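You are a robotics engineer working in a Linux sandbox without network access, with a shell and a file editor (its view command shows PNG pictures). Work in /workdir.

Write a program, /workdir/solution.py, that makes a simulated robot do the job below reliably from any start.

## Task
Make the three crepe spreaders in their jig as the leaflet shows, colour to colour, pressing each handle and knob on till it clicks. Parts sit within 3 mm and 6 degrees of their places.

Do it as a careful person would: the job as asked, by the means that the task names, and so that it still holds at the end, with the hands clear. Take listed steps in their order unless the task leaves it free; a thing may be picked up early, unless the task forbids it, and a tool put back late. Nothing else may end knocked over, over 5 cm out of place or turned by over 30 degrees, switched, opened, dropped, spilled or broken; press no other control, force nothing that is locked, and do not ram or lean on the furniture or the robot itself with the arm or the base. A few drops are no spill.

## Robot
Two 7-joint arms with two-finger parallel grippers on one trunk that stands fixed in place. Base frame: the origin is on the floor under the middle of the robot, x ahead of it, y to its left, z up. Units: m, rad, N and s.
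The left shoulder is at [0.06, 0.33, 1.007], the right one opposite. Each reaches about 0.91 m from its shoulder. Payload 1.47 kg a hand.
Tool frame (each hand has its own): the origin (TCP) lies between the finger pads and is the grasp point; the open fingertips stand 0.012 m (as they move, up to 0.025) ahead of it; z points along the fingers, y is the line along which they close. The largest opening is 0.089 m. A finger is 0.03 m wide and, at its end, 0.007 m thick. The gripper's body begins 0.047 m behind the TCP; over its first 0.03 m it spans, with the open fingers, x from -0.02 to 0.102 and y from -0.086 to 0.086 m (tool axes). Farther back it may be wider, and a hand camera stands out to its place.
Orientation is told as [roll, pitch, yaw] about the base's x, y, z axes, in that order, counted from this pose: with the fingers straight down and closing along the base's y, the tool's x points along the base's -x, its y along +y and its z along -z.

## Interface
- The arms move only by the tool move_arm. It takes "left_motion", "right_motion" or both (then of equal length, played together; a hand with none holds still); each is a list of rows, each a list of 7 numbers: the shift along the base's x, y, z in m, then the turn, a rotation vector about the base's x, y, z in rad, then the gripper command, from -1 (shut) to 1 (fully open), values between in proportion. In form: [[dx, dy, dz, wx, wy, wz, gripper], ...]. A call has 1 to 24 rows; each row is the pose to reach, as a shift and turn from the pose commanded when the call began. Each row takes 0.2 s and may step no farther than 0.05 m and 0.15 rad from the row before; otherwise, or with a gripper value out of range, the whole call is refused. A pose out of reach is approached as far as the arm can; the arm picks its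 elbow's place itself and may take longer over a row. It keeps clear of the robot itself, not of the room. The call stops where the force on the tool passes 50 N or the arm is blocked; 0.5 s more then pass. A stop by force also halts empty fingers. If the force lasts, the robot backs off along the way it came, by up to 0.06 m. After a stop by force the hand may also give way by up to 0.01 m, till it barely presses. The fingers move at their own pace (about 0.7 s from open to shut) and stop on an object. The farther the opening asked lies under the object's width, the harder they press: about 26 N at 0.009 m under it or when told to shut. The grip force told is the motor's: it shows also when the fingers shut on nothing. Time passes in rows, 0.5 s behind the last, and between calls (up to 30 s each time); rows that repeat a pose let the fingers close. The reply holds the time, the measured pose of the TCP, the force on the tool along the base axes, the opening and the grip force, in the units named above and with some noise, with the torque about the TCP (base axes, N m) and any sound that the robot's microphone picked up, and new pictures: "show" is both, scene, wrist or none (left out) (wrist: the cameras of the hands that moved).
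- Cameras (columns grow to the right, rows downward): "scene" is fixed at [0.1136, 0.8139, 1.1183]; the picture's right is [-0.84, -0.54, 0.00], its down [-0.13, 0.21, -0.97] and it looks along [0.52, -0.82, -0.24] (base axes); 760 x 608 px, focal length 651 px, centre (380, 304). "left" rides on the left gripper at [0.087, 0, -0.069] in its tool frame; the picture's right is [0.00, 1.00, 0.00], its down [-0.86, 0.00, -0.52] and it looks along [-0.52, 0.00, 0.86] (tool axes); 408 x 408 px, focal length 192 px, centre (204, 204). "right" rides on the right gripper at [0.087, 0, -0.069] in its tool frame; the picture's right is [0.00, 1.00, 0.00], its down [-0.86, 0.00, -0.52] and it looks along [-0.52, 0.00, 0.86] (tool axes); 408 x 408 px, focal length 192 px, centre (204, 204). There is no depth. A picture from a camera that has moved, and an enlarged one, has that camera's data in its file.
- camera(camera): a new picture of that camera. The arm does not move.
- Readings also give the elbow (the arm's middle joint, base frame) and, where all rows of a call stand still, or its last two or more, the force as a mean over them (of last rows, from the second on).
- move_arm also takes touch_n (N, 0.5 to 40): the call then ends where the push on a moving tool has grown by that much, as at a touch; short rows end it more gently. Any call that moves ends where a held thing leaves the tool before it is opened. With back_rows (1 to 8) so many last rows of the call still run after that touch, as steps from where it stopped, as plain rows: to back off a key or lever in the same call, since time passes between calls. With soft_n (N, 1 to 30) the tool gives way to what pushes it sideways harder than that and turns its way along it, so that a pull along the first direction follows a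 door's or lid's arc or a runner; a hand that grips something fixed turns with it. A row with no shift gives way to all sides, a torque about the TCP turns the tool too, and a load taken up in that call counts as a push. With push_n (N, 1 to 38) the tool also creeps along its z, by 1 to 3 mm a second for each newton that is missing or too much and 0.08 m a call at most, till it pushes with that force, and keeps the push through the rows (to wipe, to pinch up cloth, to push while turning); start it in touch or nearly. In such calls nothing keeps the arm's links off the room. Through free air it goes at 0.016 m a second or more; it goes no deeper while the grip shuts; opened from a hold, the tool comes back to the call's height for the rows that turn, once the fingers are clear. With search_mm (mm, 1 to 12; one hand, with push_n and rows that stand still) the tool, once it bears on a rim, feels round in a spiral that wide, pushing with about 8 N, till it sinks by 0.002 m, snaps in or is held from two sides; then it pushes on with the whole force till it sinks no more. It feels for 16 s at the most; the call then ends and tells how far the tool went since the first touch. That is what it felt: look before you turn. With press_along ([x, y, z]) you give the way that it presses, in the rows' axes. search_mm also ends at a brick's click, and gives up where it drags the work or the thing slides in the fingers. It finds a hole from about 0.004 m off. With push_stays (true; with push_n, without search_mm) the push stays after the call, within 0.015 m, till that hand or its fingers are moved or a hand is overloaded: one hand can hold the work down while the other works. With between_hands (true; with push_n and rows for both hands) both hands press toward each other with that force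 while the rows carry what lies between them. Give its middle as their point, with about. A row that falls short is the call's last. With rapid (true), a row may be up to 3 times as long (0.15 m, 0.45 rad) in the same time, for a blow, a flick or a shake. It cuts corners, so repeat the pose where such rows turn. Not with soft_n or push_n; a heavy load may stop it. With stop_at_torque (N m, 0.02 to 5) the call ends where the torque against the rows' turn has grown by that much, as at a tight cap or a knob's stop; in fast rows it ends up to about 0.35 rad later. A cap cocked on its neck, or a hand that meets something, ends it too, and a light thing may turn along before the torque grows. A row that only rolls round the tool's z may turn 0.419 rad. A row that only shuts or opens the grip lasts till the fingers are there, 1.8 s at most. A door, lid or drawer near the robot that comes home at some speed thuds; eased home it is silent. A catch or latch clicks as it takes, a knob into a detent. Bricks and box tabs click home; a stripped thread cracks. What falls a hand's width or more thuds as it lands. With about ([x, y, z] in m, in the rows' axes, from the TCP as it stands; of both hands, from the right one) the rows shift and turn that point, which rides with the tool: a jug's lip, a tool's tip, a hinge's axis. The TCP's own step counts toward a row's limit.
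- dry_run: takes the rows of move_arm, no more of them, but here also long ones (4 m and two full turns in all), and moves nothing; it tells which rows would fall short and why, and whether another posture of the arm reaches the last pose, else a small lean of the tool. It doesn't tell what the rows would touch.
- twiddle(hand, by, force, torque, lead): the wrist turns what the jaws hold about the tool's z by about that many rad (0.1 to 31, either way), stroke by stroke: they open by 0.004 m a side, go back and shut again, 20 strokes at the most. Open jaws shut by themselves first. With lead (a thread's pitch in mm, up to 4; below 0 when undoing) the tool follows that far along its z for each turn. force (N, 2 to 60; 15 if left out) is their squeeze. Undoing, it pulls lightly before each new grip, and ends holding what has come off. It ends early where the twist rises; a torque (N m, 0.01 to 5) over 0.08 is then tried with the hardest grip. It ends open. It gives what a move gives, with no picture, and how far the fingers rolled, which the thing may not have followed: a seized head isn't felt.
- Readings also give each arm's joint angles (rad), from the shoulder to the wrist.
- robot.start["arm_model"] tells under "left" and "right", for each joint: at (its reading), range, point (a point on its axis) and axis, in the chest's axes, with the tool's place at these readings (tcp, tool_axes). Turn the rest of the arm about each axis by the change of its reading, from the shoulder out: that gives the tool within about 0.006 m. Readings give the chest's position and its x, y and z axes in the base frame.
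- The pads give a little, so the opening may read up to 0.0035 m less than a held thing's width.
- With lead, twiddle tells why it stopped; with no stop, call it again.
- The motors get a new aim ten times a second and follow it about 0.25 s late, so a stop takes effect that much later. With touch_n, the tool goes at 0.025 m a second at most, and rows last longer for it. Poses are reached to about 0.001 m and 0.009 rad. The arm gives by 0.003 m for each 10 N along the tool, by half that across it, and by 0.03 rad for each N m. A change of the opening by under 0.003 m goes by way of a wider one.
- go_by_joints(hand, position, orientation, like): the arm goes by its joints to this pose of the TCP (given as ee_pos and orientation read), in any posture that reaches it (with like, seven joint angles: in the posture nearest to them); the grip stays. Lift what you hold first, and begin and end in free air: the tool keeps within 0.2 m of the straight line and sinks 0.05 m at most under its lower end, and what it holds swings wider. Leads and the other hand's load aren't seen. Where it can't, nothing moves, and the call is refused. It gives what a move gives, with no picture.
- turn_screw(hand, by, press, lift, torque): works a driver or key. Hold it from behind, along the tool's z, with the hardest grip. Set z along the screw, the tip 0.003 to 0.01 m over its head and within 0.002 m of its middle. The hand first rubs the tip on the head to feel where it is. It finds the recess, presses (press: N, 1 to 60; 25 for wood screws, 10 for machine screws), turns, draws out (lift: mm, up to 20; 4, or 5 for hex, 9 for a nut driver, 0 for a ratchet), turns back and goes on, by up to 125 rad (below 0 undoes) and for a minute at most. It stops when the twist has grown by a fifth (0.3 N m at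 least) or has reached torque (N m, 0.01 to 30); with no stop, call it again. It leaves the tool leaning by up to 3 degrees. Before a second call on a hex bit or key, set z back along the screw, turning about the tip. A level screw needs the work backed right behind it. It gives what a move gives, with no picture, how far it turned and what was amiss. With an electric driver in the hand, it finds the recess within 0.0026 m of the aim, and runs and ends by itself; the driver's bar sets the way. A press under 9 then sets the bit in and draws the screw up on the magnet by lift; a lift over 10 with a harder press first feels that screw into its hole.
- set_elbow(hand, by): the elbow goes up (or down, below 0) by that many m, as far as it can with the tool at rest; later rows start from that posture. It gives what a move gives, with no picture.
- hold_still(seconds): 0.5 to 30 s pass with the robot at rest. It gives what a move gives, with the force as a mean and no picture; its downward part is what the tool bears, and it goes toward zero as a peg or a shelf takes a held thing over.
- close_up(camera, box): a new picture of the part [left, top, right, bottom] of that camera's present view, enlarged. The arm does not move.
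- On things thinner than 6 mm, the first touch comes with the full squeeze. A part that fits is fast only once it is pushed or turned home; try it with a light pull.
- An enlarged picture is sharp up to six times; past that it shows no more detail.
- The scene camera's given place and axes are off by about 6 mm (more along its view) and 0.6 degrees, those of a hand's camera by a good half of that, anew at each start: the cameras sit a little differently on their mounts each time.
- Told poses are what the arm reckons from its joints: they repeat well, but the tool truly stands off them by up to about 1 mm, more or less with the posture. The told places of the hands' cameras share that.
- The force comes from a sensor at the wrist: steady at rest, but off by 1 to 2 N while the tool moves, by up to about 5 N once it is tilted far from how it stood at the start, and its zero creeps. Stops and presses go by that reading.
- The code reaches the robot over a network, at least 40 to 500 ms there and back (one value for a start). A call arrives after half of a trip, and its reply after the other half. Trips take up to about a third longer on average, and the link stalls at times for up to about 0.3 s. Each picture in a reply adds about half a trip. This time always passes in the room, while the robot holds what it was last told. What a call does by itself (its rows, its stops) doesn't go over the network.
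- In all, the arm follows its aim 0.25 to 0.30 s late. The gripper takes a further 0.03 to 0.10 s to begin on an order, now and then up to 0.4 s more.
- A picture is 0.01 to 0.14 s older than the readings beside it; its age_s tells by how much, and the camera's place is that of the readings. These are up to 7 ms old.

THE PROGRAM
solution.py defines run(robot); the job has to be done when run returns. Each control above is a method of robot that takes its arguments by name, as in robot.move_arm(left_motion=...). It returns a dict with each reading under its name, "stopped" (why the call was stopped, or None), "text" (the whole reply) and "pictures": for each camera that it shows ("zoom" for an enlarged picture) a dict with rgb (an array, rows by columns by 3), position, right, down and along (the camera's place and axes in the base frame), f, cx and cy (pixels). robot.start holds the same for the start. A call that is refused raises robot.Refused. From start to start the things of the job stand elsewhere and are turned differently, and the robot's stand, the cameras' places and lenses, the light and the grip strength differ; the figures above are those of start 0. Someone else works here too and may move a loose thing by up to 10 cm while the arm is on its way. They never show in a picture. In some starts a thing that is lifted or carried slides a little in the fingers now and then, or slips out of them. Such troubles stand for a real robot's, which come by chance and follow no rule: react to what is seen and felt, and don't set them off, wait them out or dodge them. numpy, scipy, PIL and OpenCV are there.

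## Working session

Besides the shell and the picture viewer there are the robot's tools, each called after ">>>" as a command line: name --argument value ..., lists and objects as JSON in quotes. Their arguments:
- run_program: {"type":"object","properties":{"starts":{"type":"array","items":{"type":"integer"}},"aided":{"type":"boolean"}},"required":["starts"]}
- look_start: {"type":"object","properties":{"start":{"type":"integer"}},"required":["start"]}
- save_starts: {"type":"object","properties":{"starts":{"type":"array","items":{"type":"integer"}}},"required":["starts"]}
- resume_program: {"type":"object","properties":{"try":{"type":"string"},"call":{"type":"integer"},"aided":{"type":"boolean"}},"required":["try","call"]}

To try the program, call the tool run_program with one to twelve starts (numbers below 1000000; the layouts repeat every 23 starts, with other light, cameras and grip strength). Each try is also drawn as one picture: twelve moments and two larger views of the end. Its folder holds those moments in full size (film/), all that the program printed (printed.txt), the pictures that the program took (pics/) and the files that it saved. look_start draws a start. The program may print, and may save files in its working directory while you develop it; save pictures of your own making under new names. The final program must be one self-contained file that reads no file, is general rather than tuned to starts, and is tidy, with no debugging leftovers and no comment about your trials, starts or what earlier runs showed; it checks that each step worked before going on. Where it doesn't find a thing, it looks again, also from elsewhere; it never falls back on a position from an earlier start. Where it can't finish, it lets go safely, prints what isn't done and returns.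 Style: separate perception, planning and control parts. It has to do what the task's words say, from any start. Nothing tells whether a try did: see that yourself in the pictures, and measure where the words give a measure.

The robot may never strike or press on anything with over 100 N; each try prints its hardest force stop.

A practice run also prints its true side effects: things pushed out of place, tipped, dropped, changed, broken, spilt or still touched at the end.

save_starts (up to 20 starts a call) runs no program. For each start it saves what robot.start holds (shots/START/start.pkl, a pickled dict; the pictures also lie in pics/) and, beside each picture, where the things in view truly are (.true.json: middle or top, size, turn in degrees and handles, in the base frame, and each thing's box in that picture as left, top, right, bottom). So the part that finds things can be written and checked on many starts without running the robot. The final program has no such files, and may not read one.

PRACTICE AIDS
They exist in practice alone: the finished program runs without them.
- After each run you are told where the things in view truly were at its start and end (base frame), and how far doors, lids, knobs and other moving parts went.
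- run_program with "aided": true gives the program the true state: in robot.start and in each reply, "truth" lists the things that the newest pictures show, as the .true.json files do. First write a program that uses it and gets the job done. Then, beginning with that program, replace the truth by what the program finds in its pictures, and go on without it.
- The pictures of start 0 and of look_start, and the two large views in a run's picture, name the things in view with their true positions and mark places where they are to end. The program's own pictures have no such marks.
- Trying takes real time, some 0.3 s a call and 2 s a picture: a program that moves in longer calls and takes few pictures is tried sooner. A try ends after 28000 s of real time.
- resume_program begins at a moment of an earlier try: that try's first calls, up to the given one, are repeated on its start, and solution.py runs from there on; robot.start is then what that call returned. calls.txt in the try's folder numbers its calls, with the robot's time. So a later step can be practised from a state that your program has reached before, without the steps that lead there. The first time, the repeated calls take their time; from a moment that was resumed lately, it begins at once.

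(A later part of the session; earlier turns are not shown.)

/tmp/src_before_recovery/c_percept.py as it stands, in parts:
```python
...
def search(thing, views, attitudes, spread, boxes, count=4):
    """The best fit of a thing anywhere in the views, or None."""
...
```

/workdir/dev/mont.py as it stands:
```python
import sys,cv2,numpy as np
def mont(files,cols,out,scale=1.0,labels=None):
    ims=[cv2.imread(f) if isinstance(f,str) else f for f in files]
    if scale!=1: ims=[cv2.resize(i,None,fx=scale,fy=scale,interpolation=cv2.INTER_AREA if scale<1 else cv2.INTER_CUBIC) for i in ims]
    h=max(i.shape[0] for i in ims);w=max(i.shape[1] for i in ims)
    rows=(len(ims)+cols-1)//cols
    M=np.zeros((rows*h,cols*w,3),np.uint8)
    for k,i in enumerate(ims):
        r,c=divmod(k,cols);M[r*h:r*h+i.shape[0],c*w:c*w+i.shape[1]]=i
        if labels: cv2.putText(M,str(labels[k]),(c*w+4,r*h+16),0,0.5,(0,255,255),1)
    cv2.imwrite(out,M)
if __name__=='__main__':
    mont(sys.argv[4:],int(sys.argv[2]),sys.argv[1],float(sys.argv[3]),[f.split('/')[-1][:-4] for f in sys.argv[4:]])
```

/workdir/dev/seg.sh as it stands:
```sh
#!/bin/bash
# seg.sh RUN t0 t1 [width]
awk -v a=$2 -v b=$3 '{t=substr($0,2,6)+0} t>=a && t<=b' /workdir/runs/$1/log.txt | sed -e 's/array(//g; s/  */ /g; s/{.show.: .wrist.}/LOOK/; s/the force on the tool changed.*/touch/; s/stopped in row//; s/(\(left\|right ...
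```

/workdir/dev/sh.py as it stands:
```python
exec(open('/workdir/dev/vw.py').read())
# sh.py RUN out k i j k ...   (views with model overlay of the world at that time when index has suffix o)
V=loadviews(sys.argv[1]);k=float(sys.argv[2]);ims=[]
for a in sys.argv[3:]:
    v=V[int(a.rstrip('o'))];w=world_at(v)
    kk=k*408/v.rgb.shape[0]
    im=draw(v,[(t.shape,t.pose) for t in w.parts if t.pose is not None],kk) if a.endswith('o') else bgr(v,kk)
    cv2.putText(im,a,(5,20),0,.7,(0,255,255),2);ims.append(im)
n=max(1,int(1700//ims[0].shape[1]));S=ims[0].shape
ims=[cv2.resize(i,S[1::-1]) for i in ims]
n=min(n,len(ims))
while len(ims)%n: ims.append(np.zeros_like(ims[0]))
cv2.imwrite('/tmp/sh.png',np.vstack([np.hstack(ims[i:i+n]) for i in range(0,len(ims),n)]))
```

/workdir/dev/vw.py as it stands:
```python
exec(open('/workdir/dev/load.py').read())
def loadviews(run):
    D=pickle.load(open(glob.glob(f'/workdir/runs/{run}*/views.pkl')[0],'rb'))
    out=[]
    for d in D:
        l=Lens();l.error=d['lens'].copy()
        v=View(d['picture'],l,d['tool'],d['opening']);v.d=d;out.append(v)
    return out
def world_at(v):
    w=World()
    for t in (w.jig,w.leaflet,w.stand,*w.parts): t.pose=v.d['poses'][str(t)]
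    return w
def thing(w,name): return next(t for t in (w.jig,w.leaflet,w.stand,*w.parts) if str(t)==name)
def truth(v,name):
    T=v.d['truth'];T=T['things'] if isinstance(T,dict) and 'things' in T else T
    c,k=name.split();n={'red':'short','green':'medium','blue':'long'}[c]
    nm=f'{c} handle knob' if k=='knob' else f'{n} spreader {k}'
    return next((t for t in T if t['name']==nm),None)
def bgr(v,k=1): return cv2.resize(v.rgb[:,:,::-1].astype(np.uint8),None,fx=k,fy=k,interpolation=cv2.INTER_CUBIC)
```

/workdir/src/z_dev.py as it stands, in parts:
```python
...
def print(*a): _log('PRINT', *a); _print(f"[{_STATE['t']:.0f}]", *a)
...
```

```bash
cd /workdir; dev/seg.sh 018_start91 505 575 200 | grep -v "FIT_PART\|REARRANGE\|RELEASE\|FREE_H\|INSERT\|BRING" | cut -c1-195; dev/seg.sh 018_start91 650 745 200 | grep -v "FIT_PART\|REARRANGE\|RELEASE\|FREE_H\|INSERT\|BRING\| J " | cut -c1-195
```

```text
[ 505.5] #267 l 4 [ 0. 0. 40.] p=[0.4582, -0.1656, 0.8785] w=0.0144 F=[0.3, 0.2, -1.3] 
[ 506.3] #268 l 1 [0. 0. 0.] LOOK p=[0.4584, -0.1658, 0.8785] w=0.0144 F=[0.4, 0.1, -1.3] 
[ 506.3] find_held green handle v[52] p=[ 0.4417 -0.1666 0.8022] z=[ 0.248 -0.072 0.966] yaw=8.6 sup=0.92 pnt=0.89 n=133 e=0.23 TRUE c=[0.458, -0.17, 0.869] tilt=15 err=[ 0.8 -1.5 -0.1] (0.4s)
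[ 510.4] #270 l 14 [153.1 198.8 22.6] p=[0.611, 0.0329, 0.9013] w=0.0144 F=[0.3, -0.3, -1.4] q=[ 0.61 0.68 0.07 2.22 0.44 -1.11 -0.15] 
[ 511.1] #271 l 1 [0. 0. 0.] LOOK p=[0.6109, 0.0329, 0.9014] w=0.0144 F=[0.4, -0.3, -1.4] 
[ 511.1] find_held green handle v[53] p=[0.6175 0.0311 0.8234] z=[ 0.004 -0.003 1. ] yaw=59.9 sup=0.88 pnt=0.81 n=126 e=0.33 TRUE c=[0.617, 0.031, 0.893] tilt=0 err=[ 0.8 -0.2 -0.6] (0.4s)
[ 511.1] find_base green bar v[53, 54] p=[0.6421 0.0239 0.7712] z=[ 0.003 -0.002 1. ] yaw=0.1 sup=0.91 pnt=0.76 n=21 e=0.42 TRUE c=[0.64, 0.025, 0.762] tilt=0 err=[ 2.1 -1. -0.8] (0.0s)
[ 514.1] #273 l 9 [ 24.5 -7.1 -35.2] {'touch_n': 6} p=[0.6354, 0.0257, 0.8663] w=0.0144 F=[0.4, -0.3, -1.3] 
[ 514.9] #274 l 1 [0. 0. 0.] LOOK p=[0.6352, 0.0258, 0.8662] w=0.0144 F=[0.2, -0.3, -1.2] 
[ 514.9] find_held green handle v[55] p=[0.6415 0.0238 0.7881] z=[ 0.006 -0.001 1. ] yaw=60.0 sup=0.81 pnt=0.80 n=116 e=0.36 TRUE c=[0.641, 0.025, 0.858] tilt=0 err=[ 0.9 -1.3 -0.9] (0.5s)
[ 514.9] LOWER
[ 518.2] #275 l 3 [0. 0. 0.] {'push_n': 14, 'search_mm': 4} p=[0.635, 0.0257, 0.8494] w=0.0144 F=[-0.3, 0.0, -0.5] heard: snap STOP  3 : it sank and bears again, or is held from two sides; the co
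[ 518.2] LOWER -> True
[ 519.6] #276 l 2 [0. 0. 0.] p=[0.6349, 0.0257, 0.8494] w=0.0348 F=[0.4, -0.3, -1.2] 
[ 521.4] #277 l 6 [-60.9 16.2 15.8] p=[0.5737, 0.0422, 0.865] w=0.0348 F=[0.3, -0.4, -0.9] 
[ 521.4] PICK blue handle ('right', [0.16, 1.15]), [-0.0066, -0.0018, 0.0881]), 0.037, [ 0.11, -0.2 , 0.01, 2.65, -0.09, -0.46, 0.06])) (1.0s)
[ 524.9] #279 l 9 [ 0. 0. 195.] p=[0.5744, 0.0416, 1.0603] w=0.0348 F=[0.4, -0.3, -1.3] 
[ 527.8] #280 l J p=[0.4696, 0.4203, 1.0806] w=0.0348 F=[0.2, -0.4, -1.1] q=[-0.15 -0.52 -0.06 2.34 -0.03 0.92 0.01] 
[ 530.1] #281 r J p=[0.5832, -0.251, 1.0599] w=0.0335 F=[0.5, 0.5, 0.0] q=[ 0.14 -0.2 -0.01 2.64 -0.06 -0.45 0.03] 
[ 531.1] #282 r 2 [0. 0. 0.] p=[0.5831, -0.2512, 1.0599] w=0.0376 F=[0.5, 0.4, 0.0] 
[ 533.7] #283 r 10 [ -0.1 -0.2 -183.1] p=[0.5879, -0.2571, 0.9261] w=0.0376 F=[0.3, 0.7, 2.4] q=[ 0.09 0.24 -0. 2.66 -0.12 -0.89 0.03] STOP  10 : the force on the tool passed its limit at 58 N (t
[ 533.7] PRINT blue handle: the way down was blocked
[ 533.7] PICK blue handle ('right', [0.69, 1.3 ]), [-0.0051, -0.0051, 0.087 ]), 0.037, [-0.17, 0.24, -0.24, 2.2 , -1.35, -1.09, 0.73])) (1.2s)
[ 536.8] #285 r 7 [ 0. 0. 133.9] p=[0.5878, -0.2581, 1.0629] w=0.0376 F=[0.0, 0.1, 0.0] 
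[ 538.8] #286 r J p=[0.5943, -0.2852, 1.0595] w=0.0376 F=[0.5, 0.2, 0.6] q=[-0.18 0.24 -0.23 2.2 -1.35 -1.1 0.73] 
[ 541.8] #287 r 12 [ -0.1 0.2 -192.8] p=[0.594, -0.2844, 0.8674] w=0.0376 F=[-0.1, 0.3, 0.1] q=[-0.18 0.75 -0.18 2.24 -1.04 -1.31 0.2 ] 
[ 542.6] #288 r 1 [0. 0. 0.] LOOK p=[0.5939, -0.2844, 0.8675] w=0.0376 F=[0.2, 0.0, 0.1] 
[ 542.6] find_again blue handle v[56] None TRUE c=[0.457, -0.233, 0.84] tilt=17 (0.0s)
[ 542.6] find_upright blue handle v[56] None TRUE c=[0.457, -0.233, 0.84] tilt=17 (0.1s)
[ 542.6] PRINT blue handle: it isn't seen where it was
[ 542.6] FIND blue handle
[ 545.9] #290 r 11 [ 0. 0. 192.5] p=[0.5938, -0.2853, 1.0601] w=0.0376 F=[-0.3, 0.3, 0.4] q=[-0.19 0.24 -0.22 2.19 -1.36 -1.09 0.74] 
[ 550.2] #291 r J p=[0.4865, -0.1632, 1.06] w=0.0376 F=[0.3, 0.6, 0.0] q=[ 0.6 0.16 0.38 2.16 1.75 -1.23 -0.91] 
[ 551.6] #292 r 2 [0. 0. 0.] p=[0.4866, -0.1633, 1.0601] w=0.0888 F=[0.3, 0.7, -0.3] 
[ 554.0] #293 r 9 [ 0.3 0.4 -108.9] p=[0.4878, -0.1627, 0.9507] w=0.0888 F=[0.3, 0.5, -0.4] 
[ 554.8] #294 r 1 [0. 0. 0.] LOOK p=[0.4878, -0.1628, 0.9509] w=0.0888 F=[0.3, 0.2, -0.1] 
[ 554.8] find_anyhow blue handle v[57] None TRUE c=[0.457, -0.233, 0.84] tilt=17 (1.5s)
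[ 557.9] #296 r 6 [ 0. 0. 109.1] p=[0.4867, -0.1623, 1.0599] w=0.0888 F=[-0.1, 0.5, -0.2] 
[ 562.3] #297 r J p=[0.4871, -0.3193, 1.0597] w=0.0888 F=[0.2, 0.5, 0.3] q=[-0.37 -0.25 -0.18 2.61 -1.52 -0.85 0.87] 
[ 564.7] #298 r 9 [ -0.1 0.4 -108.5] p=[0.487, -0.3183, 0.951] w=0.0888 F=[0.2, 0.2, 0.5] 
[ 565.5] #299 r 1 [0. 0. 0.] LOOK p=[0.487, -0.3185, 0.9514] w=0.0888 F=[0.5, 0.2, 0.3] 
[ 565.5] find_anyhow blue handle v[58] None TRUE c=[0.457, -0.233, 0.84] tilt=17 (0.9s)
[ 568.7] #301 r 6 [ 0. 0. 108.6] p=[0.4865, -0.3187, 1.0595] w=0.0888 F=[-0.1, 0.3, 0.1] 
[ 572.2] #302 r J p=[0.5595, -0.0851, 1.0596] w=0.0888 F=[0.5, 0.3, 0.1] q=[ 1.53 0.6 -0.92 1.56 -0.67 1.44 1.88] 
[ 574.6] #303 r 9 [ -0.4 -0.3 -108.4] p=[0.5586, -0.0852, 0.9517] w=0.0888 F=[0.1, 0.5, 0.4] 
[ 651.4] #353 l 3 [ 0. 0. 67.8] p=[0.4385, -0.2531, 0.9009] w=0.046 F=[0.9, 0.0, -1.9] 
[ 655.7] #357 l 5 [-0.2 0.2 90.4] p=[0.4382, -0.2528, 1.0599] w=0.046 F=[0.6, -0.2, -1.3] 
[ 658.1] #359 l 3 [ -1.1 -0.4 -49.3] p=[0.4186, -0.2167, 1.011] w=0.046 F=[0.5, -0.7, -1.2] 
[ 663.3] #364 l 5 [ -2.1 -0.1 -98.8] p=[0.4148, -0.2167, 0.8118] w=0.046 F=[0.4, 0.0, -1.1] 
[ 664.0] #365 l 1 [0. 0. 0.] LOOK p=[0.4148, -0.2166, 0.8121] w=0.046 F=[0.4, -0.1, -1.1] 
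[ 664.0] find_again red knob v[68] p=[ 0.4287 -0.2678 0.7402] z=[-0. -0. 1.] yaw=-0.0 sup=0.90 pnt=0.89 n=28 e=0.38 TRUE c=[0.429, -0.267, 0.755] tilt=0 err=[-0.3 -0.8 -0.3] (0.0s)
[ 666.8] #366 l 13 [ 12.7 -46.7 -42.7] {'touch_n': 6} p=[0.4245, -0.2484, 0.7881] w=0.046 F=[0.8, -0.2, -0.5] q=[ 0.52 0.86 0.42 1.92 -0.41 -0.35 -0.19] STOP  11 : touch
[ 669.2] #367 l 9 [-9.6 31.9 24.2] {'touch_n': 6} p=[0.4141, -0.2163, 0.8122] w=0.046 F=[0.8, -0.1, -1.1] 
[ 669.2] PRINT red knob: the fingers met something
[ 669.2] FIND red knob
[ 671.0] #369 l 4 [ 2.4 0. 99.1] p=[0.4164, -0.2166, 0.9111] w=0.046 F=[0.7, -0.1, -1.4] 
[ 675.8] #374 l 3 [ 1.2 -0.4 49.2] p=[0.4198, -0.2169, 1.0601] w=0.046 F=[0.7, -0.2, -1.1] 
[ 679.1] #376 l 2 [0. 0. 0.] p=[0.4196, -0.0939, 1.0599] w=0.0888 F=[0.7, -0.1, -1.1] 
[ 681.7] #377 l 10 [ -35.7 -0.3 -195.4] p=[0.384, -0.0942, 0.8646] w=0.0888 F=[0.5, -0.1, -1.0] q=[ 0.37 0.57 0.22 2.48 -0.76 -0.99 -0.01] 
[ 682.5] #378 l 1 [0. 0. 0.] LOOK p=[0.3841, -0.0941, 0.8643] w=0.0888 F=[0.6, 0.1, -1.0] 
[ 682.5] find_anyhow red knob v[69] p=[ 0.4308 -0.2695 0.7375] z=[-0.052 -0.015 0.999] yaw=1.6 sup=1.00 pnt=0.99 n=20 e=0.18 TRUE c=[0.429, -0.267, 0.755] tilt=0 err=[ 1.1 -2.7 -3. ] (0.1s)
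[ 682.5] fit_turned_knob red knob v[70] p=[ 0.4365 -0.2803 0.75 ] z=[-0.492 0.837 0.238] yaw=149.9 sup=1.00 pnt=0.99 n=26 e=0.17 TRUE c=[0.429, -0.267, 0.755] tilt=0 err=[ 0.3 -1.1 -1.5] (0.3s)
[ 686.5] #381 l 9 [ 35.9 0. 195.7] p=[0.4206, -0.094, 1.0599] w=0.0888 F=[0.7, 0.0, -1.1] 
[ 693.0] #384 r 9 [ -12. -0.3 -174.2] p=[0.4075, -0.2579, 0.8856] w=0.0888 F=[0.2, 0.3, 0.2] 
[ 693.8] #385 r 1 [0. 0. 0.] LOOK p=[0.4076, -0.258, 0.8859] w=0.0888 F=[0.2, 0.2, -0.1] 
[ 693.8] find_anyhow red knob v[71] p=[ 0.4312 -0.2678 0.747 ] z=[ 0.054 -0.04 0.998] yaw=-4.9 sup=1.00 pnt=0.99 n=25 e=0.20 TRUE c=[0.429, -0.267, 0.755] tilt=0 err=[ 3. -1.4 6.4] (0.1s)
[ 693.8] fit_turned_knob red knob v[72] p=[ 0.43 -0.2676 0.7416] z=[ 0.037 -0.005 0.999] yaw=1.0 sup=1.00 pnt=0.99 n=58 e=0.04 TRUE c=[0.429, -0.267, 0.755] tilt=0 err=[ 1.6 -0.7 1.1] (0.4s)
[ 693.8] fit_turned_knob red knob v[70, 72] p=[ 0.424 -0.2638 0.7422] z=[ 0.422 -0.266 0.867] yaw=-38.7 sup=0.77 pnt=0.77 n=213 e=0.45 TRUE c=[0.429, -0.267, 0.755] tilt=0 err=[ 1.1 -0.6 -0.3] (0
[ 693.8] fit_sightings red knob ([ 0.4301, -0.2676, 0.7547]), [ 0.422, -0.266, 0.867])) TRUE c=[0.429, -0.267, 0.755] tilt=0
[ 693.8] PICK red knob ('right', [-0.65, 0.13]), [-0.008, 0. , 0.025]), 0.046, [ 0.28, -0.4 , -0.03, 2.18, -0.15, 1.32, 0.94])) (0.2s)
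[ 697.6] #388 r 8 [ 12.4 0. 174.1] p=[0.4202, -0.2586, 1.0598] w=0.0888 F=[0.7, 0.5, 0.0] 
[ 700.1] #390 r 2 [0. 0. 0.] p=[0.4294, -0.2661, 1.0597] w=0.046 F=[0.5, 0.4, 0.2] 
[ 703.1] #391 r 12 [ -0.3 0. -226.9] p=[0.4286, -0.2666, 0.8334] w=0.046 F=[0.2, 0.4, 0.7] q=[ 0.21 -0.11 0.01 2.61 -0.22 0.61 1.04] 
[ 703.9] #392 r 1 [0. 0. 0.] LOOK p=[0.4286, -0.2666, 0.8336] w=0.046 F=[0.4, 0.3, 0.5] 
[ 703.9] find_again red knob v[73] p=[ 0.4231 -0.2634 0.7422] z=[ 0.421 -0.267 0.867] yaw=-38.8 sup=0.86 pnt=0.85 n=25 e=0.39 TRUE c=[0.429, -0.267, 0.755] tilt=0 err=[ 0.2 -0.2 -0.2] (0.0s)
[ 707.0] #393 r 14 [ -0.4 0.9 -65.7] {'touch_n': 6} p=[0.4285, -0.2654, 0.7854] w=0.046 F=[-0.9, -0.2, 1.7] q=[ 0.2 0.04 0.01 2.63 -0.3 0.45 1.11] STOP  13 : touch
[ 709.6] #394 r 10 [ 0.6 -0.7 47.4] {'touch_n': 6} p=[0.4291, -0.2663, 0.8335] w=0.046 F=[0.3, 0.4, 0.1] q=[ 0.2 -0.11 0.01 2.61 -0.23 0.6 1.05] 
[ 709.6] PRINT red knob: the fingers met something
[ 709.6] FIND red knob
[ 712.8] #396 r 11 [ 0. 0. 226.5] p=[0.4296, -0.2661, 1.0594] w=0.046 F=[0.5, 0.2, 0.0] q=[ 0.22 -0.4 0.03 2.18 -0.13 1.31 0.92] 
[ 716.5] #398 r 2 [0. 0. 0.] p=[0.425, -0.2676, 1.0595] w=0.0888 F=[0.1, 0.4, 0.3] 
[ 718.6] #399 r 8 [ -0.2 -0.4 -94.5] p=[0.4246, -0.2684, 0.9653] w=0.0888 F=[0.2, 0.3, 0.1] 
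[ 719.4] #400 r 1 [0. 0. 0.] LOOK p=[0.4246, -0.2685, 0.9656] w=0.0888 F=[0.1, 0.6, 0.2] 
[ 719.4] find_anyhow red knob v[74] p=[ 0.4285 -0.2674 0.7372] z=[0.086 0.009 0.996] yaw=4.4 sup=1.00 pnt=0.98 n=18 e=0.24 TRUE c=[0.429, -0.267, 0.755] tilt=0 err=[ 0.8 -0.3 -3.4] (0.2s)
[ 719.4] fit_turned_knob red knob v[75] p=[ 0.4296 -0.2671 0.7381] z=[-0.023 -0.04 0.999] yaw=-0.5 sup=1.00 pnt=0.99 n=26 e=0.03 TRUE c=[0.429, -0.267, 0.755] tilt=0 err=[ 0.3 -0.7 -2.5] (0.7s)
[ 722.0] #403 r 5 [ 0. 0. 94.4] p=[0.4245, -0.2689, 1.0605] w=0.0888 F=[0.2, 0.6, 0.4] 
[ 726.8] #405 r 10 [ -2.7 0.4 -174.5] p=[0.4168, -0.2471, 0.8856] w=0.0888 F=[0.6, 0.3, 0.1] q=[ 0.05 -0.27 0.24 2.58 -0.11 0.78 1.4 ] 
[ 727.6] #406 r 1 [0. 0. 0.] LOOK p=[0.4167, -0.2472, 0.8857] w=0.0888 F=[0.2, 0.1, -0.1] 
[ 727.6] find_anyhow red knob v[76] p=[ 0.4344 -0.2739 0.766 ] z=[-0.016 -0.05 0.999] yaw=-8.4 sup=1.00 pnt=0.99 n=26 e=0.30 TRUE c=[0.429, -0.267, 0.755] tilt=0 err=[ 5.2 -7.6 25.4] (0.2s)
[ 727.6] fit_turned_knob red knob v[77] p=[ 0.4333 -0.2639 0.7479] z=[-0.1 -0.348 0.932] yaw=-5.9 sup=0.96 pnt=0.96 n=144 e=0.23 TRUE c=[0.429, -0.267, 0.755] tilt=0 err=[ 2.9 -1.9 6.4] (1.2s)
[ 727.6] fit_turned_knob red knob v[75, 77] p=[ 0.43 -0.2678 0.7396] z=[0.006 0.008 1. ] yaw=-1.3 sup=1.00 pnt=1.00 n=258 e=0.28 TRUE c=[0.429, -0.267, 0.755] tilt=0 err=[ 1.1 -0.7 -0.9] (2.0s)
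[ 727.6] fit_sightings red knob ([ 0.4301, -0.2677, 0.7541]), [0., 0., 1.])) TRUE c=[0.429, -0.267, 0.755] tilt=0
[ 727.6] PICK red knob ('right', [0.79, 0.85]), [-0.0033, -0.0033, 0.0292]), 0.046, [-0.38, -0.27, -0.05, 2.32, -2.17, -1. , 1.4 ])) (2.2s)
[ 732.5] #409 r 8 [ 3.3 0. 174.3] p=[0.4205, -0.2471, 1.06] w=0.0888 F=[0.5, 0.3, 0.5] 
[ 737.3] #411 r 2 [0. 0. 0.] p=[0.4271, -0.2715, 1.06] w=0.046 F=[0.2, 0.4, 0.3] 
[ 740.3] #412 r 12 [ -0.3 0.5 -226.2] p=[0.426, -0.2707, 0.8332] w=0.046 F=[0.0, 0.8, 0.0] q=[-0.34 0.28 -0.16 2.78 -1.35 -0.87 0.12] 
[ 741.1] #413 r 1 [0. 0. 0.] LOOK p=[0.4262, -0.2708, 0.8335] w=0.046 F=[0.4, 0.5, 0.3] 
[ 741.1] find_again red knob v[78] p=[ 0.4304 -0.2676 0.7396] z=[0. 0. 1.] yaw=0.0 sup=1.00 pnt=0.99 n=29 e=0.21 TRUE c=[0.429, -0.267, 0.755] tilt=0 err=[ 1.4 -0.6 -0.9] (0.0s)
[ 744.3] #414 r 13 [ 0.9 -0.1 -64.7] {'touch_n': 6} p=[0.4273, -0.2706, 0.7688] w=0.046 F=[0.1, 0.3, 0.0] q=[-0.32 0.56 -0.12 2.76 -1.11 -0.98 -0.18] 
```

```bash
cd /workdir; python3 dev/sh.py 018_start91 1 56o 57o 58o 59o 60o 68o 69o 73o; grep -n "handle" runs/018_start91/log.txt | grep "find_" | sed -e 's/  */ /g' | cut -c1-175 | sed -n '7,40p'
```

```text
249:[ 346.9] find_again red handle v[36] p=[ 0.666 -0.2879 0.7622] z=[0.002 0.004 1. ] yaw=1.1 sup=0.91 pnt=0.87 n=71 e=0.28 TRUE c=[0.664, -0.287, 0.821] tilt=0 err=[ 2.1 -0.
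254:[ 353.9] find_held red handle v[37] p=[ 0.6658 -0.2891 0.8017] z=[0.006 0.002 1. ] yaw=1.2 sup=0.89 pnt=0.82 n=71 e=0.30 TRUE c=[0.664, -0.289, 0.861] tilt=0 err=[ 2.2 0. 
270:[ 371.3] find_anyhow red handle v[38] p=[ 0.5768 -0.1909 0.7525] z=[0.485 0.872 0.056] yaw=78.3 sup=0.95 pnt=0.99 n=115 e=0.24 TRUE c=[0.605, -0.139, 0.754] tilt=82 err=[ 
275:[ 381.3] find_anyhow red handle v[39] p=[ 0.5789 -0.1908 0.7481] z=[0.476 0.872 0.113] yaw=58.1 sup=0.93 pnt=0.85 n=124 e=0.23 TRUE c=[0.605, -0.139, 0.754] tilt=82 err=[ 
283:[ 394.5] find_again red handle v[40] p=[ 0.5786 -0.1901 0.747 ] z=[0.473 0.872 0.126] yaw=122.5 sup=0.93 pnt=0.95 n=99 e=0.26 TRUE c=[0.605, -0.139, 0.754] tilt=82 err=[1.
288:[ 401.3] find_held red handle v[41] p=[ 0.579 -0.1911 0.7862] z=[0.474 0.871 0.13 ] yaw=121.6 sup=0.89 pnt=0.84 n=58 e=0.29 TRUE c=[0.606, -0.14, 0.794] tilt=82 err=[ 1. 0
296:[ 409.9] find_held red handle v[42] p=[0.6242 0.0924 0.8244] z=[ 0.005 -0.005 1. ] yaw=60.1 sup=0.86 pnt=0.81 n=61 e=0.35 TRUE c=[0.622, 0.093, 0.882] tilt=0 err=[ 2.6 -0.
300:[ 413.6] find_held red handle v[44] p=[0.6398 0.1102 0.7885] z=[ 0.008 -0.005 1. ] yaw=60.1 sup=0.92 pnt=0.92 n=66 e=0.31 TRUE c=[0.638, 0.111, 0.847] tilt=0 err=[ 2.3 -1.
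315:[ 435.5] find_again green handle v[45] p=[ 0.6329 -0.1947 0.7618] z=[-0.002 0.001 1. ] yaw=-5.7 sup=0.84 pnt=0.86 n=104 e=0.33 TRUE c=[0.632, -0.194, 0.831] tilt=0 err=[ 0
320:[ 442.5] find_held green handle v[46] p=[ 0.6327 -0.1953 0.8006] z=[-0.001 -0.004 1. ] yaw=-5.7 sup=0.89 pnt=0.90 n=99 e=0.23 TRUE c=[0.632, -0.195, 0.87] tilt=0 err=[ 0.7
328:[ 447.7] find_held green handle v[47] None TRUE c=[0.632, -0.194, 0.831] tilt=0 (0.4s)
344:[ 467.0] find_anyhow green handle v[48] p=[0.5617 0.0641 0.7654] z=[ 0.131 -0.225 0.966] yaw=-62.3 sup=0.63 pnt=0.62 n=26 e=0.62 TRUE c=[0.458, -0.171, 0.831] tilt=15 err=
349:[ 476.9] find_anyhow green handle v[49] p=[ 0.4526 -0.1796 0.7567] z=[ 0.165 -0.054 0.985] yaw=-28.4 sup=0.59 pnt=0.78 n=71 e=0.63 TRUE c=[0.458, -0.171, 0.831] tilt=15 er
355:[ 487.4] find_anyhow green handle v[50] p=[ 0.4411 -0.1767 0.7642] z=[0.25 0.02 0.968] yaw=13.0 sup=0.80 pnt=0.92 n=101 e=0.41 TRUE c=[0.458, -0.171, 0.831] tilt=15 err=[ 
364:[ 499.5] find_again green handle v[51] p=[ 0.442 -0.1691 0.7631] z=[ 0.242 -0.05 0.969] yaw=8.5 sup=0.86 pnt=0.89 n=126 e=0.28 TRUE c=[0.458, -0.171, 0.831] tilt=15 err=[ 
369:[ 506.3] find_held green handle v[52] p=[ 0.4417 -0.1666 0.8022] z=[ 0.248 -0.072 0.966] yaw=8.6 sup=0.92 pnt=0.89 n=133 e=0.23 TRUE c=[0.458, -0.17, 0.869] tilt=15 err=[ 
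374:[ 511.1] find_held green handle v[53] p=[0.6175 0.0311 0.8234] z=[ 0.004 -0.003 1. ] yaw=59.9 sup=0.88 pnt=0.81 n=126 e=0.33 TRUE c=[0.617, 0.031, 0.893] tilt=0 err=[ 0.8 
378:[ 514.9] find_held green handle v[55] p=[0.6415 0.0238 0.7881] z=[ 0.006 -0.001 1. ] yaw=60.0 sup=0.81 pnt=0.80 n=116 e=0.36 TRUE c=[0.641, 0.025, 0.858] tilt=0 err=[ 0.9 
400:[ 542.6] find_again blue handle v[56] None TRUE c=[0.457, -0.233, 0.84] tilt=17 (0.0s)
401:[ 542.6] find_upright blue handle v[56] None TRUE c=[0.457, -0.233, 0.84] tilt=17 (0.1s)
411:[ 554.8] find_anyhow blue handle v[57] None TRUE c=[0.457, -0.233, 0.84] tilt=17 (1.5s)
416:[ 565.5] find_anyhow blue handle v[58] None TRUE c=[0.457, -0.233, 0.84] tilt=17 (0.9s)
421:[ 575.4] find_anyhow blue handle v[59] p=[ 0.463 -0.2166 0.7639] z=[-0.063 -0.244 0.968] yaw=1.5 sup=0.84 pnt=0.97 n=101 e=0.27 TRUE c=[0.457, -0.233, 0.84] tilt=17 err=[ 
426:[ 583.1] find_anyhow blue handle v[60] p=[ 0.4638 -0.2149 0.7629] z=[-0.08 -0.275 0.958] yaw=-109.7 sup=0.93 pnt=0.97 n=140 e=0.23 TRUE c=[0.457, -0.233, 0.84] tilt=17 err
437:[ 598.8] find_again blue handle v[61] p=[ 0.4638 -0.2118 0.7633] z=[-0.081 -0.29 0.954] yaw=5.7 sup=0.96 pnt=0.94 n=156 e=0.24 TRUE c=[0.457, -0.233, 0.84] tilt=17 err=[ 0
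442:[ 605.6] find_held blue handle v[62] p=[ 0.4635 -0.2114 0.8033] z=[-0.083 -0.291 0.953] yaw=5.6 sup=0.96 pnt=0.95 n=170 e=0.19 TRUE c=[0.457, -0.233, 0.88] tilt=17 err=[-0
450:[ 613.5] find_held blue handle v[63] p=[ 0.6159 -0.0546 0.7831] z=[0.005 0.002 1. ] yaw=60.4 sup=0.87 pnt=0.98 n=86 e=0.35 TRUE c=[0.615, -0.054, 0.863] tilt=0 err=[ 1.3 -
455:[ 620.7] find_held blue handle v[64] p=[ 0.6175 -0.0686 0.8229] z=[0.001 0.001 1. ] yaw=89.7 sup=0.87 pnt=0.98 n=85 e=0.36 TRUE c=[0.617, -0.068, 0.903] tilt=0 err=[ 0.5 -
459:[ 624.6] find_held blue handle v[66] p=[ 0.6398 -0.0585 0.7874] z=[ 0.008 -0.009 1. ] yaw=90.2 sup=0.96 pnt=0.99 n=94 e=0.29 TRUE c=[0.64, -0.059, 0.868] tilt=0 err=[ 0.4 
623:[ 812.8] find_base red handle v[88, 90] None TRUE c=[0.639, 0.111, 0.831] tilt=0 (0.0s)
694:[ 900.0] find_base green handle v[101, 103] p=[0.6418 0.0247 0.771 ] z=[ 0.003 -0.001 1. ] yaw=0.1 sup=0.80 pnt=0.52 n=152 e=0.27 TRUE c=[0.641, 0.025, 0.841] tilt=0 err=[
730:[ 943.3] find_base blue handle v[109, 111] p=[ 0.6406 -0.0598 0.7708] z=[ 0.004 -0.002 1. ] yaw=-0.0 sup=0.81 pnt=0.62 n=154 e=0.28 TRUE c=[0.64, -0.059, 0.851] tilt=0 err
```

View /tmp/sh.png

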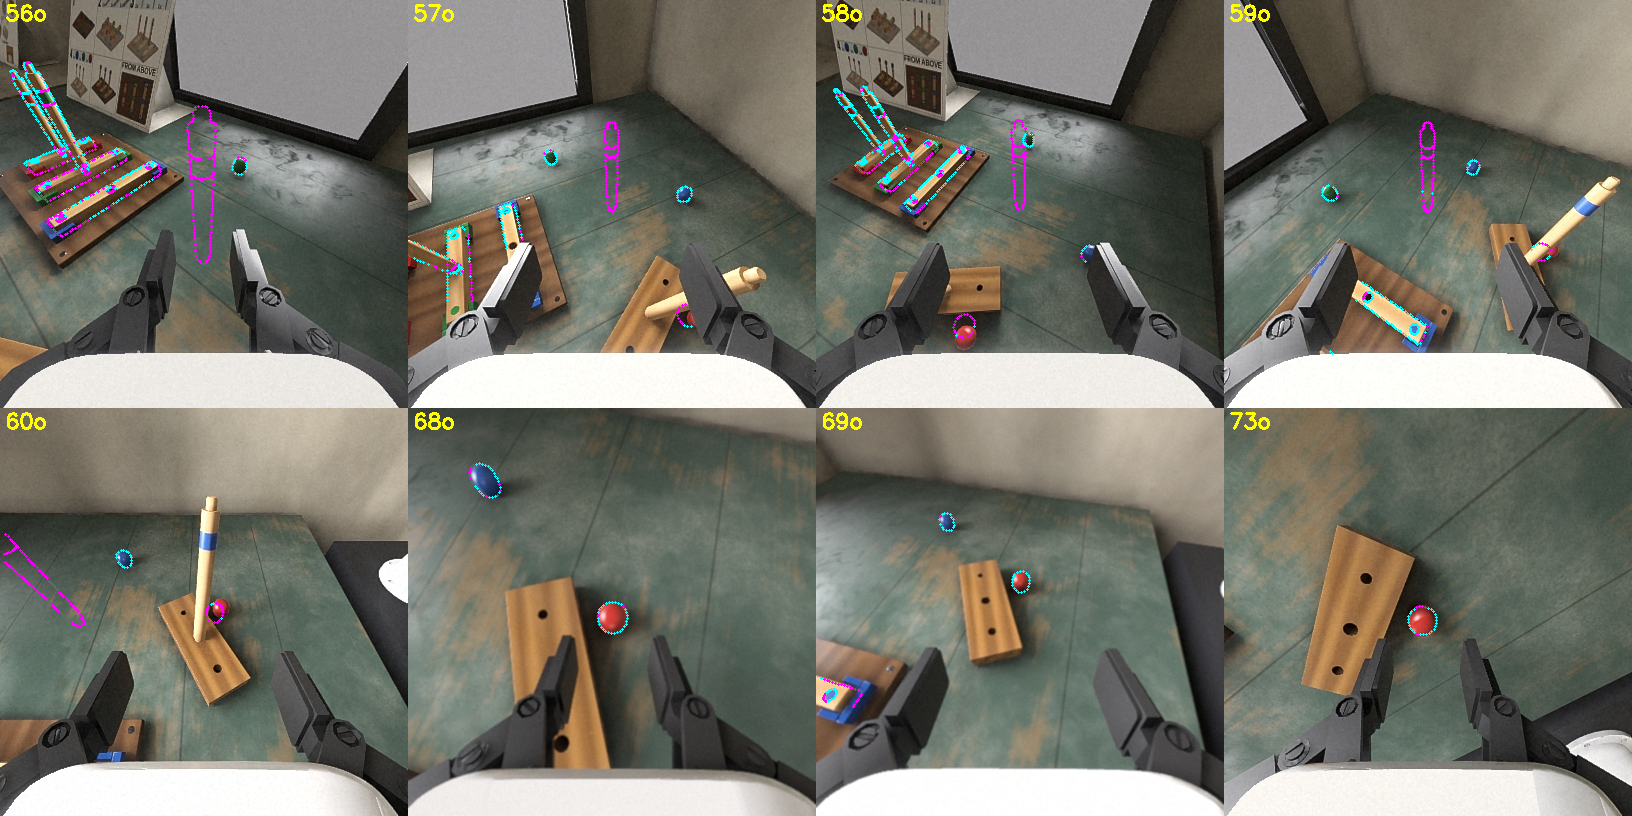

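```bash
cd /workdir; cat > dev/moved.py <<'EOF'
import pickle,glob,sys,numpy as np,re
for f in sorted(glob.glob('/workdir/runs/0[01]*/views.pkl')):
    run=f.split('/')[-2]
    if run<sys.argv[1]: continue
    V=pickle.load(open(f,'rb')); last={}; held=set()
    for i,v in enumerate(V):
        T=v['truth']
        if not T: continue
        T=T['things'] if isinstance(T,dict) else T
        if v.get('part') and v['part']!='None':
            c,k=v['part'].split(); held.add(f'{c} handle knob' if k=='knob' else {'red':'short','green':'medium','blue':'long'}[c]+' spreader '+k)
        for t in T:
            if 'centre' not in t: continue
            n=t['name']; c=np.array(t['centre'])
            if n in last and n not in held and np.linalg.norm(c-last[n][0])>0.008:
                print(run,n,f'v{last[n][1]}@{last[n][2]:.0f} -> v{i}@{v["t"]:.0f}',(c-last[n][0]).round(3),'tilt',t.get('tilt'),'hand',v['tool'][:3,3].round(2))
            last[n]=(c,i,v['t'])
EOF
timeout 550 python3 dev/moved.py 008 | cut -c1-170
```

```text
010_start17 medium spreader bar v16@128 -> v17@141 [-0.072 -0.009  0.   ] tilt 0 hand [0.51 0.5  0.96]
011_start37 medium spreader bar v18@188 -> v19@205 [0.062 0.045 0.   ] tilt 0 hand [0.53 0.23 0.97]
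013_start42 medium spreader bar v22@225 -> v23@241 [0.071 0.    0.   ] tilt 0 hand [0.49 0.3  0.99]
014_start44 medium spreader bar v18@195 -> v19@213 [-0.002  0.093  0.   ] tilt 0 hand [0.53 0.3  0.99]
014_start51 blue handle knob v91@800 -> v92@815 [-0.054 -0.01   0.   ] tilt 0 hand [ 0.42 -0.1   0.96]
014_start54 long spreader bar v28@269 -> v29@284 [0.001 0.081 0.   ] tilt 0 hand [0.36 0.18 0.98]
014_start55 short spreader bar v17@222 -> v18@242 [0.063 0.064 0.   ] tilt 0 hand [0.63 0.35 0.96]
015_start66 medium spreader bar v22@238 -> v23@254 [ 0.009 -0.003  0.   ] tilt 0 hand [0.38 0.12 0.98]
016_start69 long spreader bar v27@260 -> v28@278 [-0.097 -0.004  0.   ] tilt 0 hand [0.53 0.06 0.89]
017_start83 short spreader bar v17@180 -> v18@196 [ 0.009 -0.072  0.   ] tilt 0 hand [0.45 0.42 0.98]
017_start86 medium spreader bar v18@184 -> v19@200 [-0.058 -0.028  0.   ] tilt 0 hand [0.56 0.51 0.98]
018_start89 long spreader handle v35@336 -> v36@342 [0.007 0.039 0.   ] tilt 0 hand [ 0.62 -0.06  0.97]
018_start89 handle stand v35@336 -> v36@342 [0.007 0.039 0.   ] tilt 0 hand [ 0.62 -0.06  0.97]
018_start91 red handle knob v47@448 -> v48@467 [-0.01  -0.009  0.   ] tilt 0 hand [0.53 0.03 0.99]
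018_start91 long spreader handle v47@448 -> v48@467 [-0.191  0.009 -0.001] tilt 16 hand [0.53 0.03 0.99]
018_start91 handle stand v47@448 -> v48@467 [-0.185  0.032  0.   ] tilt 0 hand [0.53 0.03 0.99]
018_start98 handle stand v67@848 -> v68@854 [-0.021  0.05   0.   ] tilt 0 hand [ 0.63 -0.18  0.95]
```

```bash
cd /workdir; cat dev/load.py dev/vw.py dev/pl3.py | cut -c1-260; for r in 92 96 97 98; do grep -n "fit_sightings\|DROP\|slipped" runs/018_start$r/log.txt | tail -5 | sed -e 's/array(//g; s/  */ /g' | cut -c1-190; grep "find_anyhow" runs/018_start$r/log.txt | tail -4 | cut -c1-50;  echo; done; dev/seg.sh 018_start98 1068 1080 200
```

```text
import glob,pickle,json,sys,time
for _f in sorted(glob.glob('/workdir/src/[a-y]_*.py')): exec(compile(open(_f).read(),_f,'exec'))
sys.path.insert(0,'/workdir/dev')
from mont import mont
np.set_printoptions(precision=4,suppress=True,linewidth=200)
_s=pickle.load(open('/workdir/shots/0/start.pkl','rb'))
_R0=np.diag([-1.,1,-1])
def tool_of(r,side): return pose(r[side+'_ee_pos'],Rotation.from_euler('xyz',r[side+'_orientation']).as_matrix()@_R0)
def told(p): return pose(p['position'],turn(turn_vector(np.column_stack([p['right'],p['down'],p['along']]))))
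_M=inverse(tool_of(_s,'left'))@told(_s['pictures']['left'])
def mkview(p,lens,w=0.0888): return View(p,lens,told(p)@inverse(_M),w)
def draw(view,items,k=2,boxes=(),reach=.001):
    im=cv2.resize(view.rgb[:,:,::-1].astype(np.uint8),None,fx=k,fy=k,interpolation=cv2.INTER_CUBIC)
    for shape,at in items:
        e=trace(shape,at,view,reach,Boxes(view.gripper+list(boxes)))
        if e is None: continue
        px=view.project(carry(at,e.points))[0];g=e.found&(np.abs(misfit(e,at))<0.6+0.0005*e.scale)
        for p,o in zip(px,g): cv2.circle(im,tuple(int(round(x)) for x in (p+.5)*k-.5),1,(255,255,0) if o else (255,0,255),-1)
    return im
def fs(f): return 'None' if f is None else f"p={f.pose[:3,3]} z={f.pose[:3,2].round(3)} yaw={np.degrees(heading_of(f.pose[:3,0])):.1f} sup={f.support:.2f} pnt={f.painted:.2f} n={f.count} e={f.error:.3f}"
exec(open('/workdir/dev/load.py').read())
def loadviews(run):
    D=pickle.load(open(glob.glob(f'/workdir/runs/{run}*/views.pkl')[0],'rb'))
    out=[]
    for d in D:
        l=Lens();l.error=d['lens'].copy()
        v=View(d['picture'],l,d['tool'],d['opening']);v.d=d;out.append(v)
    return out
def world_at(v):
    w=World()
    for t in (w.jig,w.leaflet,w.stand,*w.parts): t.pose=v.d['poses'][str(t)]
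    return w
def thing(w,name): return next(t for t in (w.jig,w.leaflet,w.stand,*w.parts) if str(t)==name)
def truth(v,name):
    T=v.d['truth'];T=T['things'] if isinstance(T,dict) and 'things' in T else T
    c,k=name.split();n={'red':'short','green':'medium','blue':'long'}[c]
    nm=f'{c} handle knob' if k=='knob' else f'{n} spreader {k}'
    return next((t for t in T if t['name']==nm),None)
def bgr(v,k=1): return cv2.resize(v.rgb[:,:,::-1].astype(np.uint8),None,fx=k,fy=k,interpolation=cv2.INTER_CUBIC)
import sys
__name__='x'
exec(open('/workdir/dev/lay.py').read())
JY={0:-.074,1:-.074,2:-.025,3:.077,4:.026,5:.08,6:-.074,7:.026,8:.075,9:.026,10:.075,11:.026,12:.127,13:.08,14:.026,15:-.074,16:-.074,17:.125,18:.026,19:.026,20:-.074,21:.077,22:.026}
kind,seed,count=sys.argv[1],int(sys.argv[2]),int(sys.argv[3]);where=sys.argv[4] if len(sys.argv)>4 else 'any'
def setup(n):
    s=pickle.load(open(f'/workdir/shots/{n}/start.pkl','rb'));w=world_of(n)
    w.jig.pose=pose((.64,JY[n],TABLE));w.leaflet.pose=pose((.792,JY[n]+.366,TABLE))
    arms=[Arm(s,a) for a in('left','right')]
    for a in arms: a.set_home(w); a.tool,a.joints=a.home,a.home_joints
    return w,Planner(w,arms)
def drop(w,part,rng):
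    for _ in range(5000):
        a=part.pose[:2,3];b=w.seat(part)[:2,3]
        xy=b+rng.uniform(-1,1,2)*(.1,.1) if where=='jig' else a+(b-a)*rng.uniform(0,1)+rng.normal(0,.04,2)
        R={'knob':[turn(Y*1.571),turn(Y*1.571),turn(Y*2.6),np.eye(3),turn(Y*3.14)][rng.choice(5,p=[.3,.3,.25,.1,.05])],'handle':turn(Y*1.571),'bar':turn(X*1.571*rng.choice([0,1,3,2],p=[.2,.3,.3,.2]))}[kind]
        B=Boxes(w.boxes([part]));best=None;yaw=rng.uniform(0,6.28)
        for h in (0,.012,.026,.032):
            at=pose((*xy,0),turn(Z*yaw))@part.lying(R,TABLE+h);c=carry(at,part.shape.balls[:,:3])
            if (B.distance(c)-part.shape.balls[:,3]).min()>-.0005:
                if h<.02 or kind!='knob': return at
                break
def settle(part,at):
    R=at[:3,:3]
    if kind=='knob' and is_upright(at): R=np.eye(3)
    if kind=='bar':
        k=max(((i,s) for i in (0,1,2) for s in (1,-1)),key=lambda t:t[1]*R[2,t[0]]);u=k[1]*R[:,k[0]]
        R=turn(unit(np.cross(u,Z))*angle_between(u,Z))@R
    return pose((*carry(at,part.middle)[:2],0))@part.lying(R,TABLE)
def st(part): c=carry(part.pose,part.middle);return f"({c[0]:.3f},{c[1]-JY[n]:.3f},{c[2]:.3f} t{np.degrees(angle_between(part.pose[:3,2],Z)):.0f} h{heading_of(part.pose[:3,0 if kind=='bar' else 2]):.1f})"
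for it in range(seed,seed+count):
    rng=np.random.default_rng(it);n=int(rng.integers(23));w,P=setup(n)
    part=getattr(w,kind+'s')[int(rng.integers(3))]
    for p in w.parts[:w.parts.index(part)]: p.pose=w.seat(p)
    part.pose=drop(w,part,rng);t=time.time();out=[];ok=False
    for step in range(5):
        out.append(st(part))
        p=P.pick(part,[w.seat(part)])
        if p: ok=True;out.append(f'-> {p.arm.side[0]}+{(p.opening-part.width)*1000:.0f} d{(p.grip[:3,2]@(p.grip[:3,3]-part.middle)+fingertip(part.width))*1000:.0f} tau{angle_between(p.grip[:3,2],-Z):.2f}');break
        true=part.pose;p=next(filter(None,(P.pick(part,g,True) for g in P.rests(part,part.pose))),None)
        if p is None and kind=='knob':
            part.pose=part.turned(part.pose,np.eye(3));p=P.pick(part,next(P.rests(part,part.pose)),True);out.append('ball')
        if p is None: break
        tool=part.pose@p.grip;hold=inverse(tool)@true;up=shifted(tool,Z*LIFT);q=p.arm.solve(up[None],p.arm.easiest(tool[None])[0],10)[0][0]
        pl=next(filter(None,(P.place(p.arm,part,hold,g,up,q) for g in P.rests(part,up@hold))),None)
        if pl is None: out.append('noplace');break
        out.append(f'{p.arm.side[0]}+{(p.opening-part.width)*1000:.0f} d{(p.grip[:3,2]@(p.grip[:3,3]-part.middle)+fingertip(part.width))*1000:.0f} t{np.degrees(angle_between(pl.goal[:3,2],Z)):.0f}{'E%.1f'%heading_of(-pl.goal[:3,2]) if abs(pl.goal[2,0])>.9 else
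        part.pose=settle(part,pl.goal@pl.spin)
    print(it,n,part,'OK' if ok else 'FAIL',*out,f'{time.time()-t:.0f}s',flush=True)
428:[ 579.8] DROP blue knob 25 27 [ 0.6432 -0.105 0.9891]
431:[ 583.1] PRINT blue knob: it slipped out
451:[ 606.3] fit_sightings blue knob ([ 0.6435, -0.1089, 0.7658]), [0., 0., 1.])) TRUE c=[0.643, -0.11, 0.767] tilt=0
475:[ 656.1] fit_sightings blue knob ([ 0.6436, -0.109 , 0.7657]), [0., 0., 1.])) TRUE c=[0.643, -0.11, 0.767] tilt=0
499:[ 704.3] fit_sightings blue knob ([ 0.6439, -0.1091, 0.7655]), [0., 0., 1.])) TRUE c=[0.643, -0.11, 0.767] tilt=0
[ 646.6]  find_anyhow blue knob v[75] p=[ 0.6315 -
[ 656.1]  find_anyhow blue knob v[77] p=[ 0.6428 -
[ 694.7]  find_anyhow blue knob v[79] p=[ 0.6312 -
[ 704.3]  find_anyhow blue knob v[81] p=[ 0.6434 -

276:[ 394.7] DROP red knob 23 28 [0.5304 0.0733 0.9498]
279:[ 397.8] PRINT red knob: it slipped out
306:[ 430.2] fit_sightings red knob ([0.8847, 0.0866, 0.7527]), [ 0.192, -0.975, -0.114])) TRUE c=[0.884, 0.085, 0.753] tilt=97
420:[ 569.4] fit_sightings red knob ([0.8843, 0.0864, 0.7531]), [ 0.165, -0.986, -0.007])) TRUE c=[0.884, 0.085, 0.753] tilt=97
443:[ 594.2] fit_sightings red knob ([0.8844, 0.0864, 0.7529]), [ 0.157, -0.988, 0.009])) TRUE c=[0.884, 0.085, 0.753] tilt=97
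[ 549.5]  find_anyhow red knob v[68] p=[0.8899 0.0
[ 569.4]  find_anyhow red knob v[70] p=[0.8828 0.0
[ 584.3]  find_anyhow red knob v[72] p=[0.8829 0.0
[ 594.2]  find_anyhow red knob v[74] p=[0.8791 0.0

511:[ 828.2] fit_sightings green handle None TRUE c=[0.682, 0.121, 0.759] tilt=90
535:[ 877.7] fit_sightings green handle None TRUE c=[0.682, 0.121, 0.759] tilt=90
548:[ 897.9] fit_sightings green handle None TRUE c=[0.682, 0.121, 0.759] tilt=90
560:[ 922.2] fit_sightings green handle ([0.6822, 0.1202, 0.7621]), [0.936, 0.351, 0.002])) TRUE c=[0.682, 0.121, 0.759] tilt=90
584:[ 962.0] fit_sightings green handle ([0.6824, 0.1209, 0.7588]), [ 0.936, 0.353, -0.001])) TRUE c=[0.682, 0.121, 0.759] tilt=90
[ 922.2]  find_anyhow green handle v[73] p=[0.6171
[ 938.5]  find_anyhow green handle v[74] p=[0.6178
[ 949.5]  find_anyhow green handle v[75] None TRUE
[ 962.0]  find_anyhow green handle v[76] p=[0.6183

603:[ 945.4] fit_sightings red knob ([0.6044, 0.0535, 0.7683]), [0., 0., 1.])) TRUE c=[0.603, 0.052, 0.767] tilt=0
689:[1077.2] PRINT blue knob: it slipped out
757:[1187.1] fit_sightings blue knob ([ 1.0448, -0.6721, 0.7568]), [ 0.012, -0.992, -0.125])) TRUE c=[1.046, -0.675, 0.753] tilt=97
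780:[1215.2] fit_sightings blue knob ([ 1.0475, -0.6742, 0.7537]), [ 0.015, -0.992, -0.128])) TRUE c=[1.046, -0.675, 0.753] tilt=97
807:[1246.0] fit_sightings blue knob ([ 1.0466, -0.6737, 0.7549]), [ 0.011, -0.993, -0.121])) TRUE c=[1.046, -0.675, 0.753] tilt=97
[1204.7]  find_anyhow blue knob v[118] p=[ 1.0447 
[1215.2]  find_anyhow blue knob v[120] p=[ 1.0277 
[1233.3]  find_anyhow blue knob v[122] p=[ 1.0444 
[1246.0]  find_anyhow blue knob v[124] p=[ 1.0445 

[1069.0] #518 r 2 [0. 0. 0.] p=[0.7988, -0.1444, 0.7691] w=0.0256 F=[0.2, 0.1, 0.6] 
[1070.7] #519 r 4 [ 0. 0. 40.] p=[0.7988, -0.1445, 0.809] w=0.0256 F=[0.2, 0.2, 0.7] 
[1071.8] #520 r 1 [0. 0. 0.] LOOK p=[0.7989, -0.1444, 0.8089] w=0.0256 F=[0.4, 0.0, 0.7] 
[1071.8] find_held blue knob v[101] p=[ 0.8012 -0.1403 0.7796] z=[0. 0.001 1. ] yaw=0.2 sup=1.00 pnt=1.00 n=132 e=0.06 TRUE c=[0.798, -0.142, 0.795] tilt=0 err=[ 3.2 1.7 -0.9] (0.0s)
[1071.8] INSERT
[1071.8] BRING
[1077.2] #523 r 21 [-157.7 -70.3 179.5] p=[0.6705, -0.2025, 1.0198] w=0.0 F=[1.0, -1.6, 2.0] q=[-0.62 0.58 0.75 1.48 0.5 1.18 -1.68] heard: thud STOP  18 : the held thing left the tool; the commanded 
[1077.2] PRINT blue knob: it slipped out
[1077.2] FREE_HANDS
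[1077.2] RELEASE
[1078.8] #524 r 2 [0. 0. 0.] p=[0.6707, -0.2003, 1.0188] w=0.0464 F=[0.4, -0.1, 0.7] 
```

```bash
cd /workdir; python3 - <<'EOF'
import subprocess,cv2,numpy as np
ims=[]
for run,idx in (('018_start92',['75','77']),('018_start96',['68','70']),('018_start97',['73','76']),('018_start98',['118','120'])):
    subprocess.run(['python3','dev/sh.py',run,'1',*idx]); ims.append(cv2.imread('/tmp/sh.png'))
cv2.imwrite('/tmp/sh.png',np.vstack([np.hstack(ims[:2]),np.hstack(ims[2:])]))
EOF
grep -h "slipped out\|DROP" runs/01[0-8]*/log.txt -H | sed -e 's/  */ /g' | awk -F: '{print $1,$2,$3}' | python3 -c "
import sys,re
prev=None
for l in sys.stdin:
    run=l.split('/')[1]; t=float(re.search(r'\[ ?([\d.]+)\]',l).group(1))
    if 'DROP' in l: prev=(run,t); continue
    if prev and prev[0]==run and t-prev[1]<8: continue
    print(run[4:],re.search(r'PRINT (\w+ \w+)',l).group(1),int(t),end='; ')
"
```

```text
start30 blue bar 253; start31 blue knob 464; start33 red bar 137; start33 green knob 451; start33 green knob 513; start34 red knob 468; start42 red knob 480; start43 red knob 436; start46 green knob 503; start46 blue knob 635; start46 green knob 879; start47 blue bar 228; start47 blue bar 763; start53 red bar 189; start53 red bar 235; start56 blue bar 259; start56 blue bar 499; start56 blue bar 541; start66 green bar 244; start70 blue knob 627; start72 blue bar 312; start72 blue bar 430; start72 blue bar 549; start72 blue bar 990; start78 red knob 589; start79 red bar 176; start79 blue bar 742; start79 red bar 933; start79 green bar 1139; start79 green bar 1441; start87 blue bar 1133; start91 red handle 360; start91 green knob 845; start94 blue bar 634; start98 red bar 224; start98 blue knob 1077; 
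```

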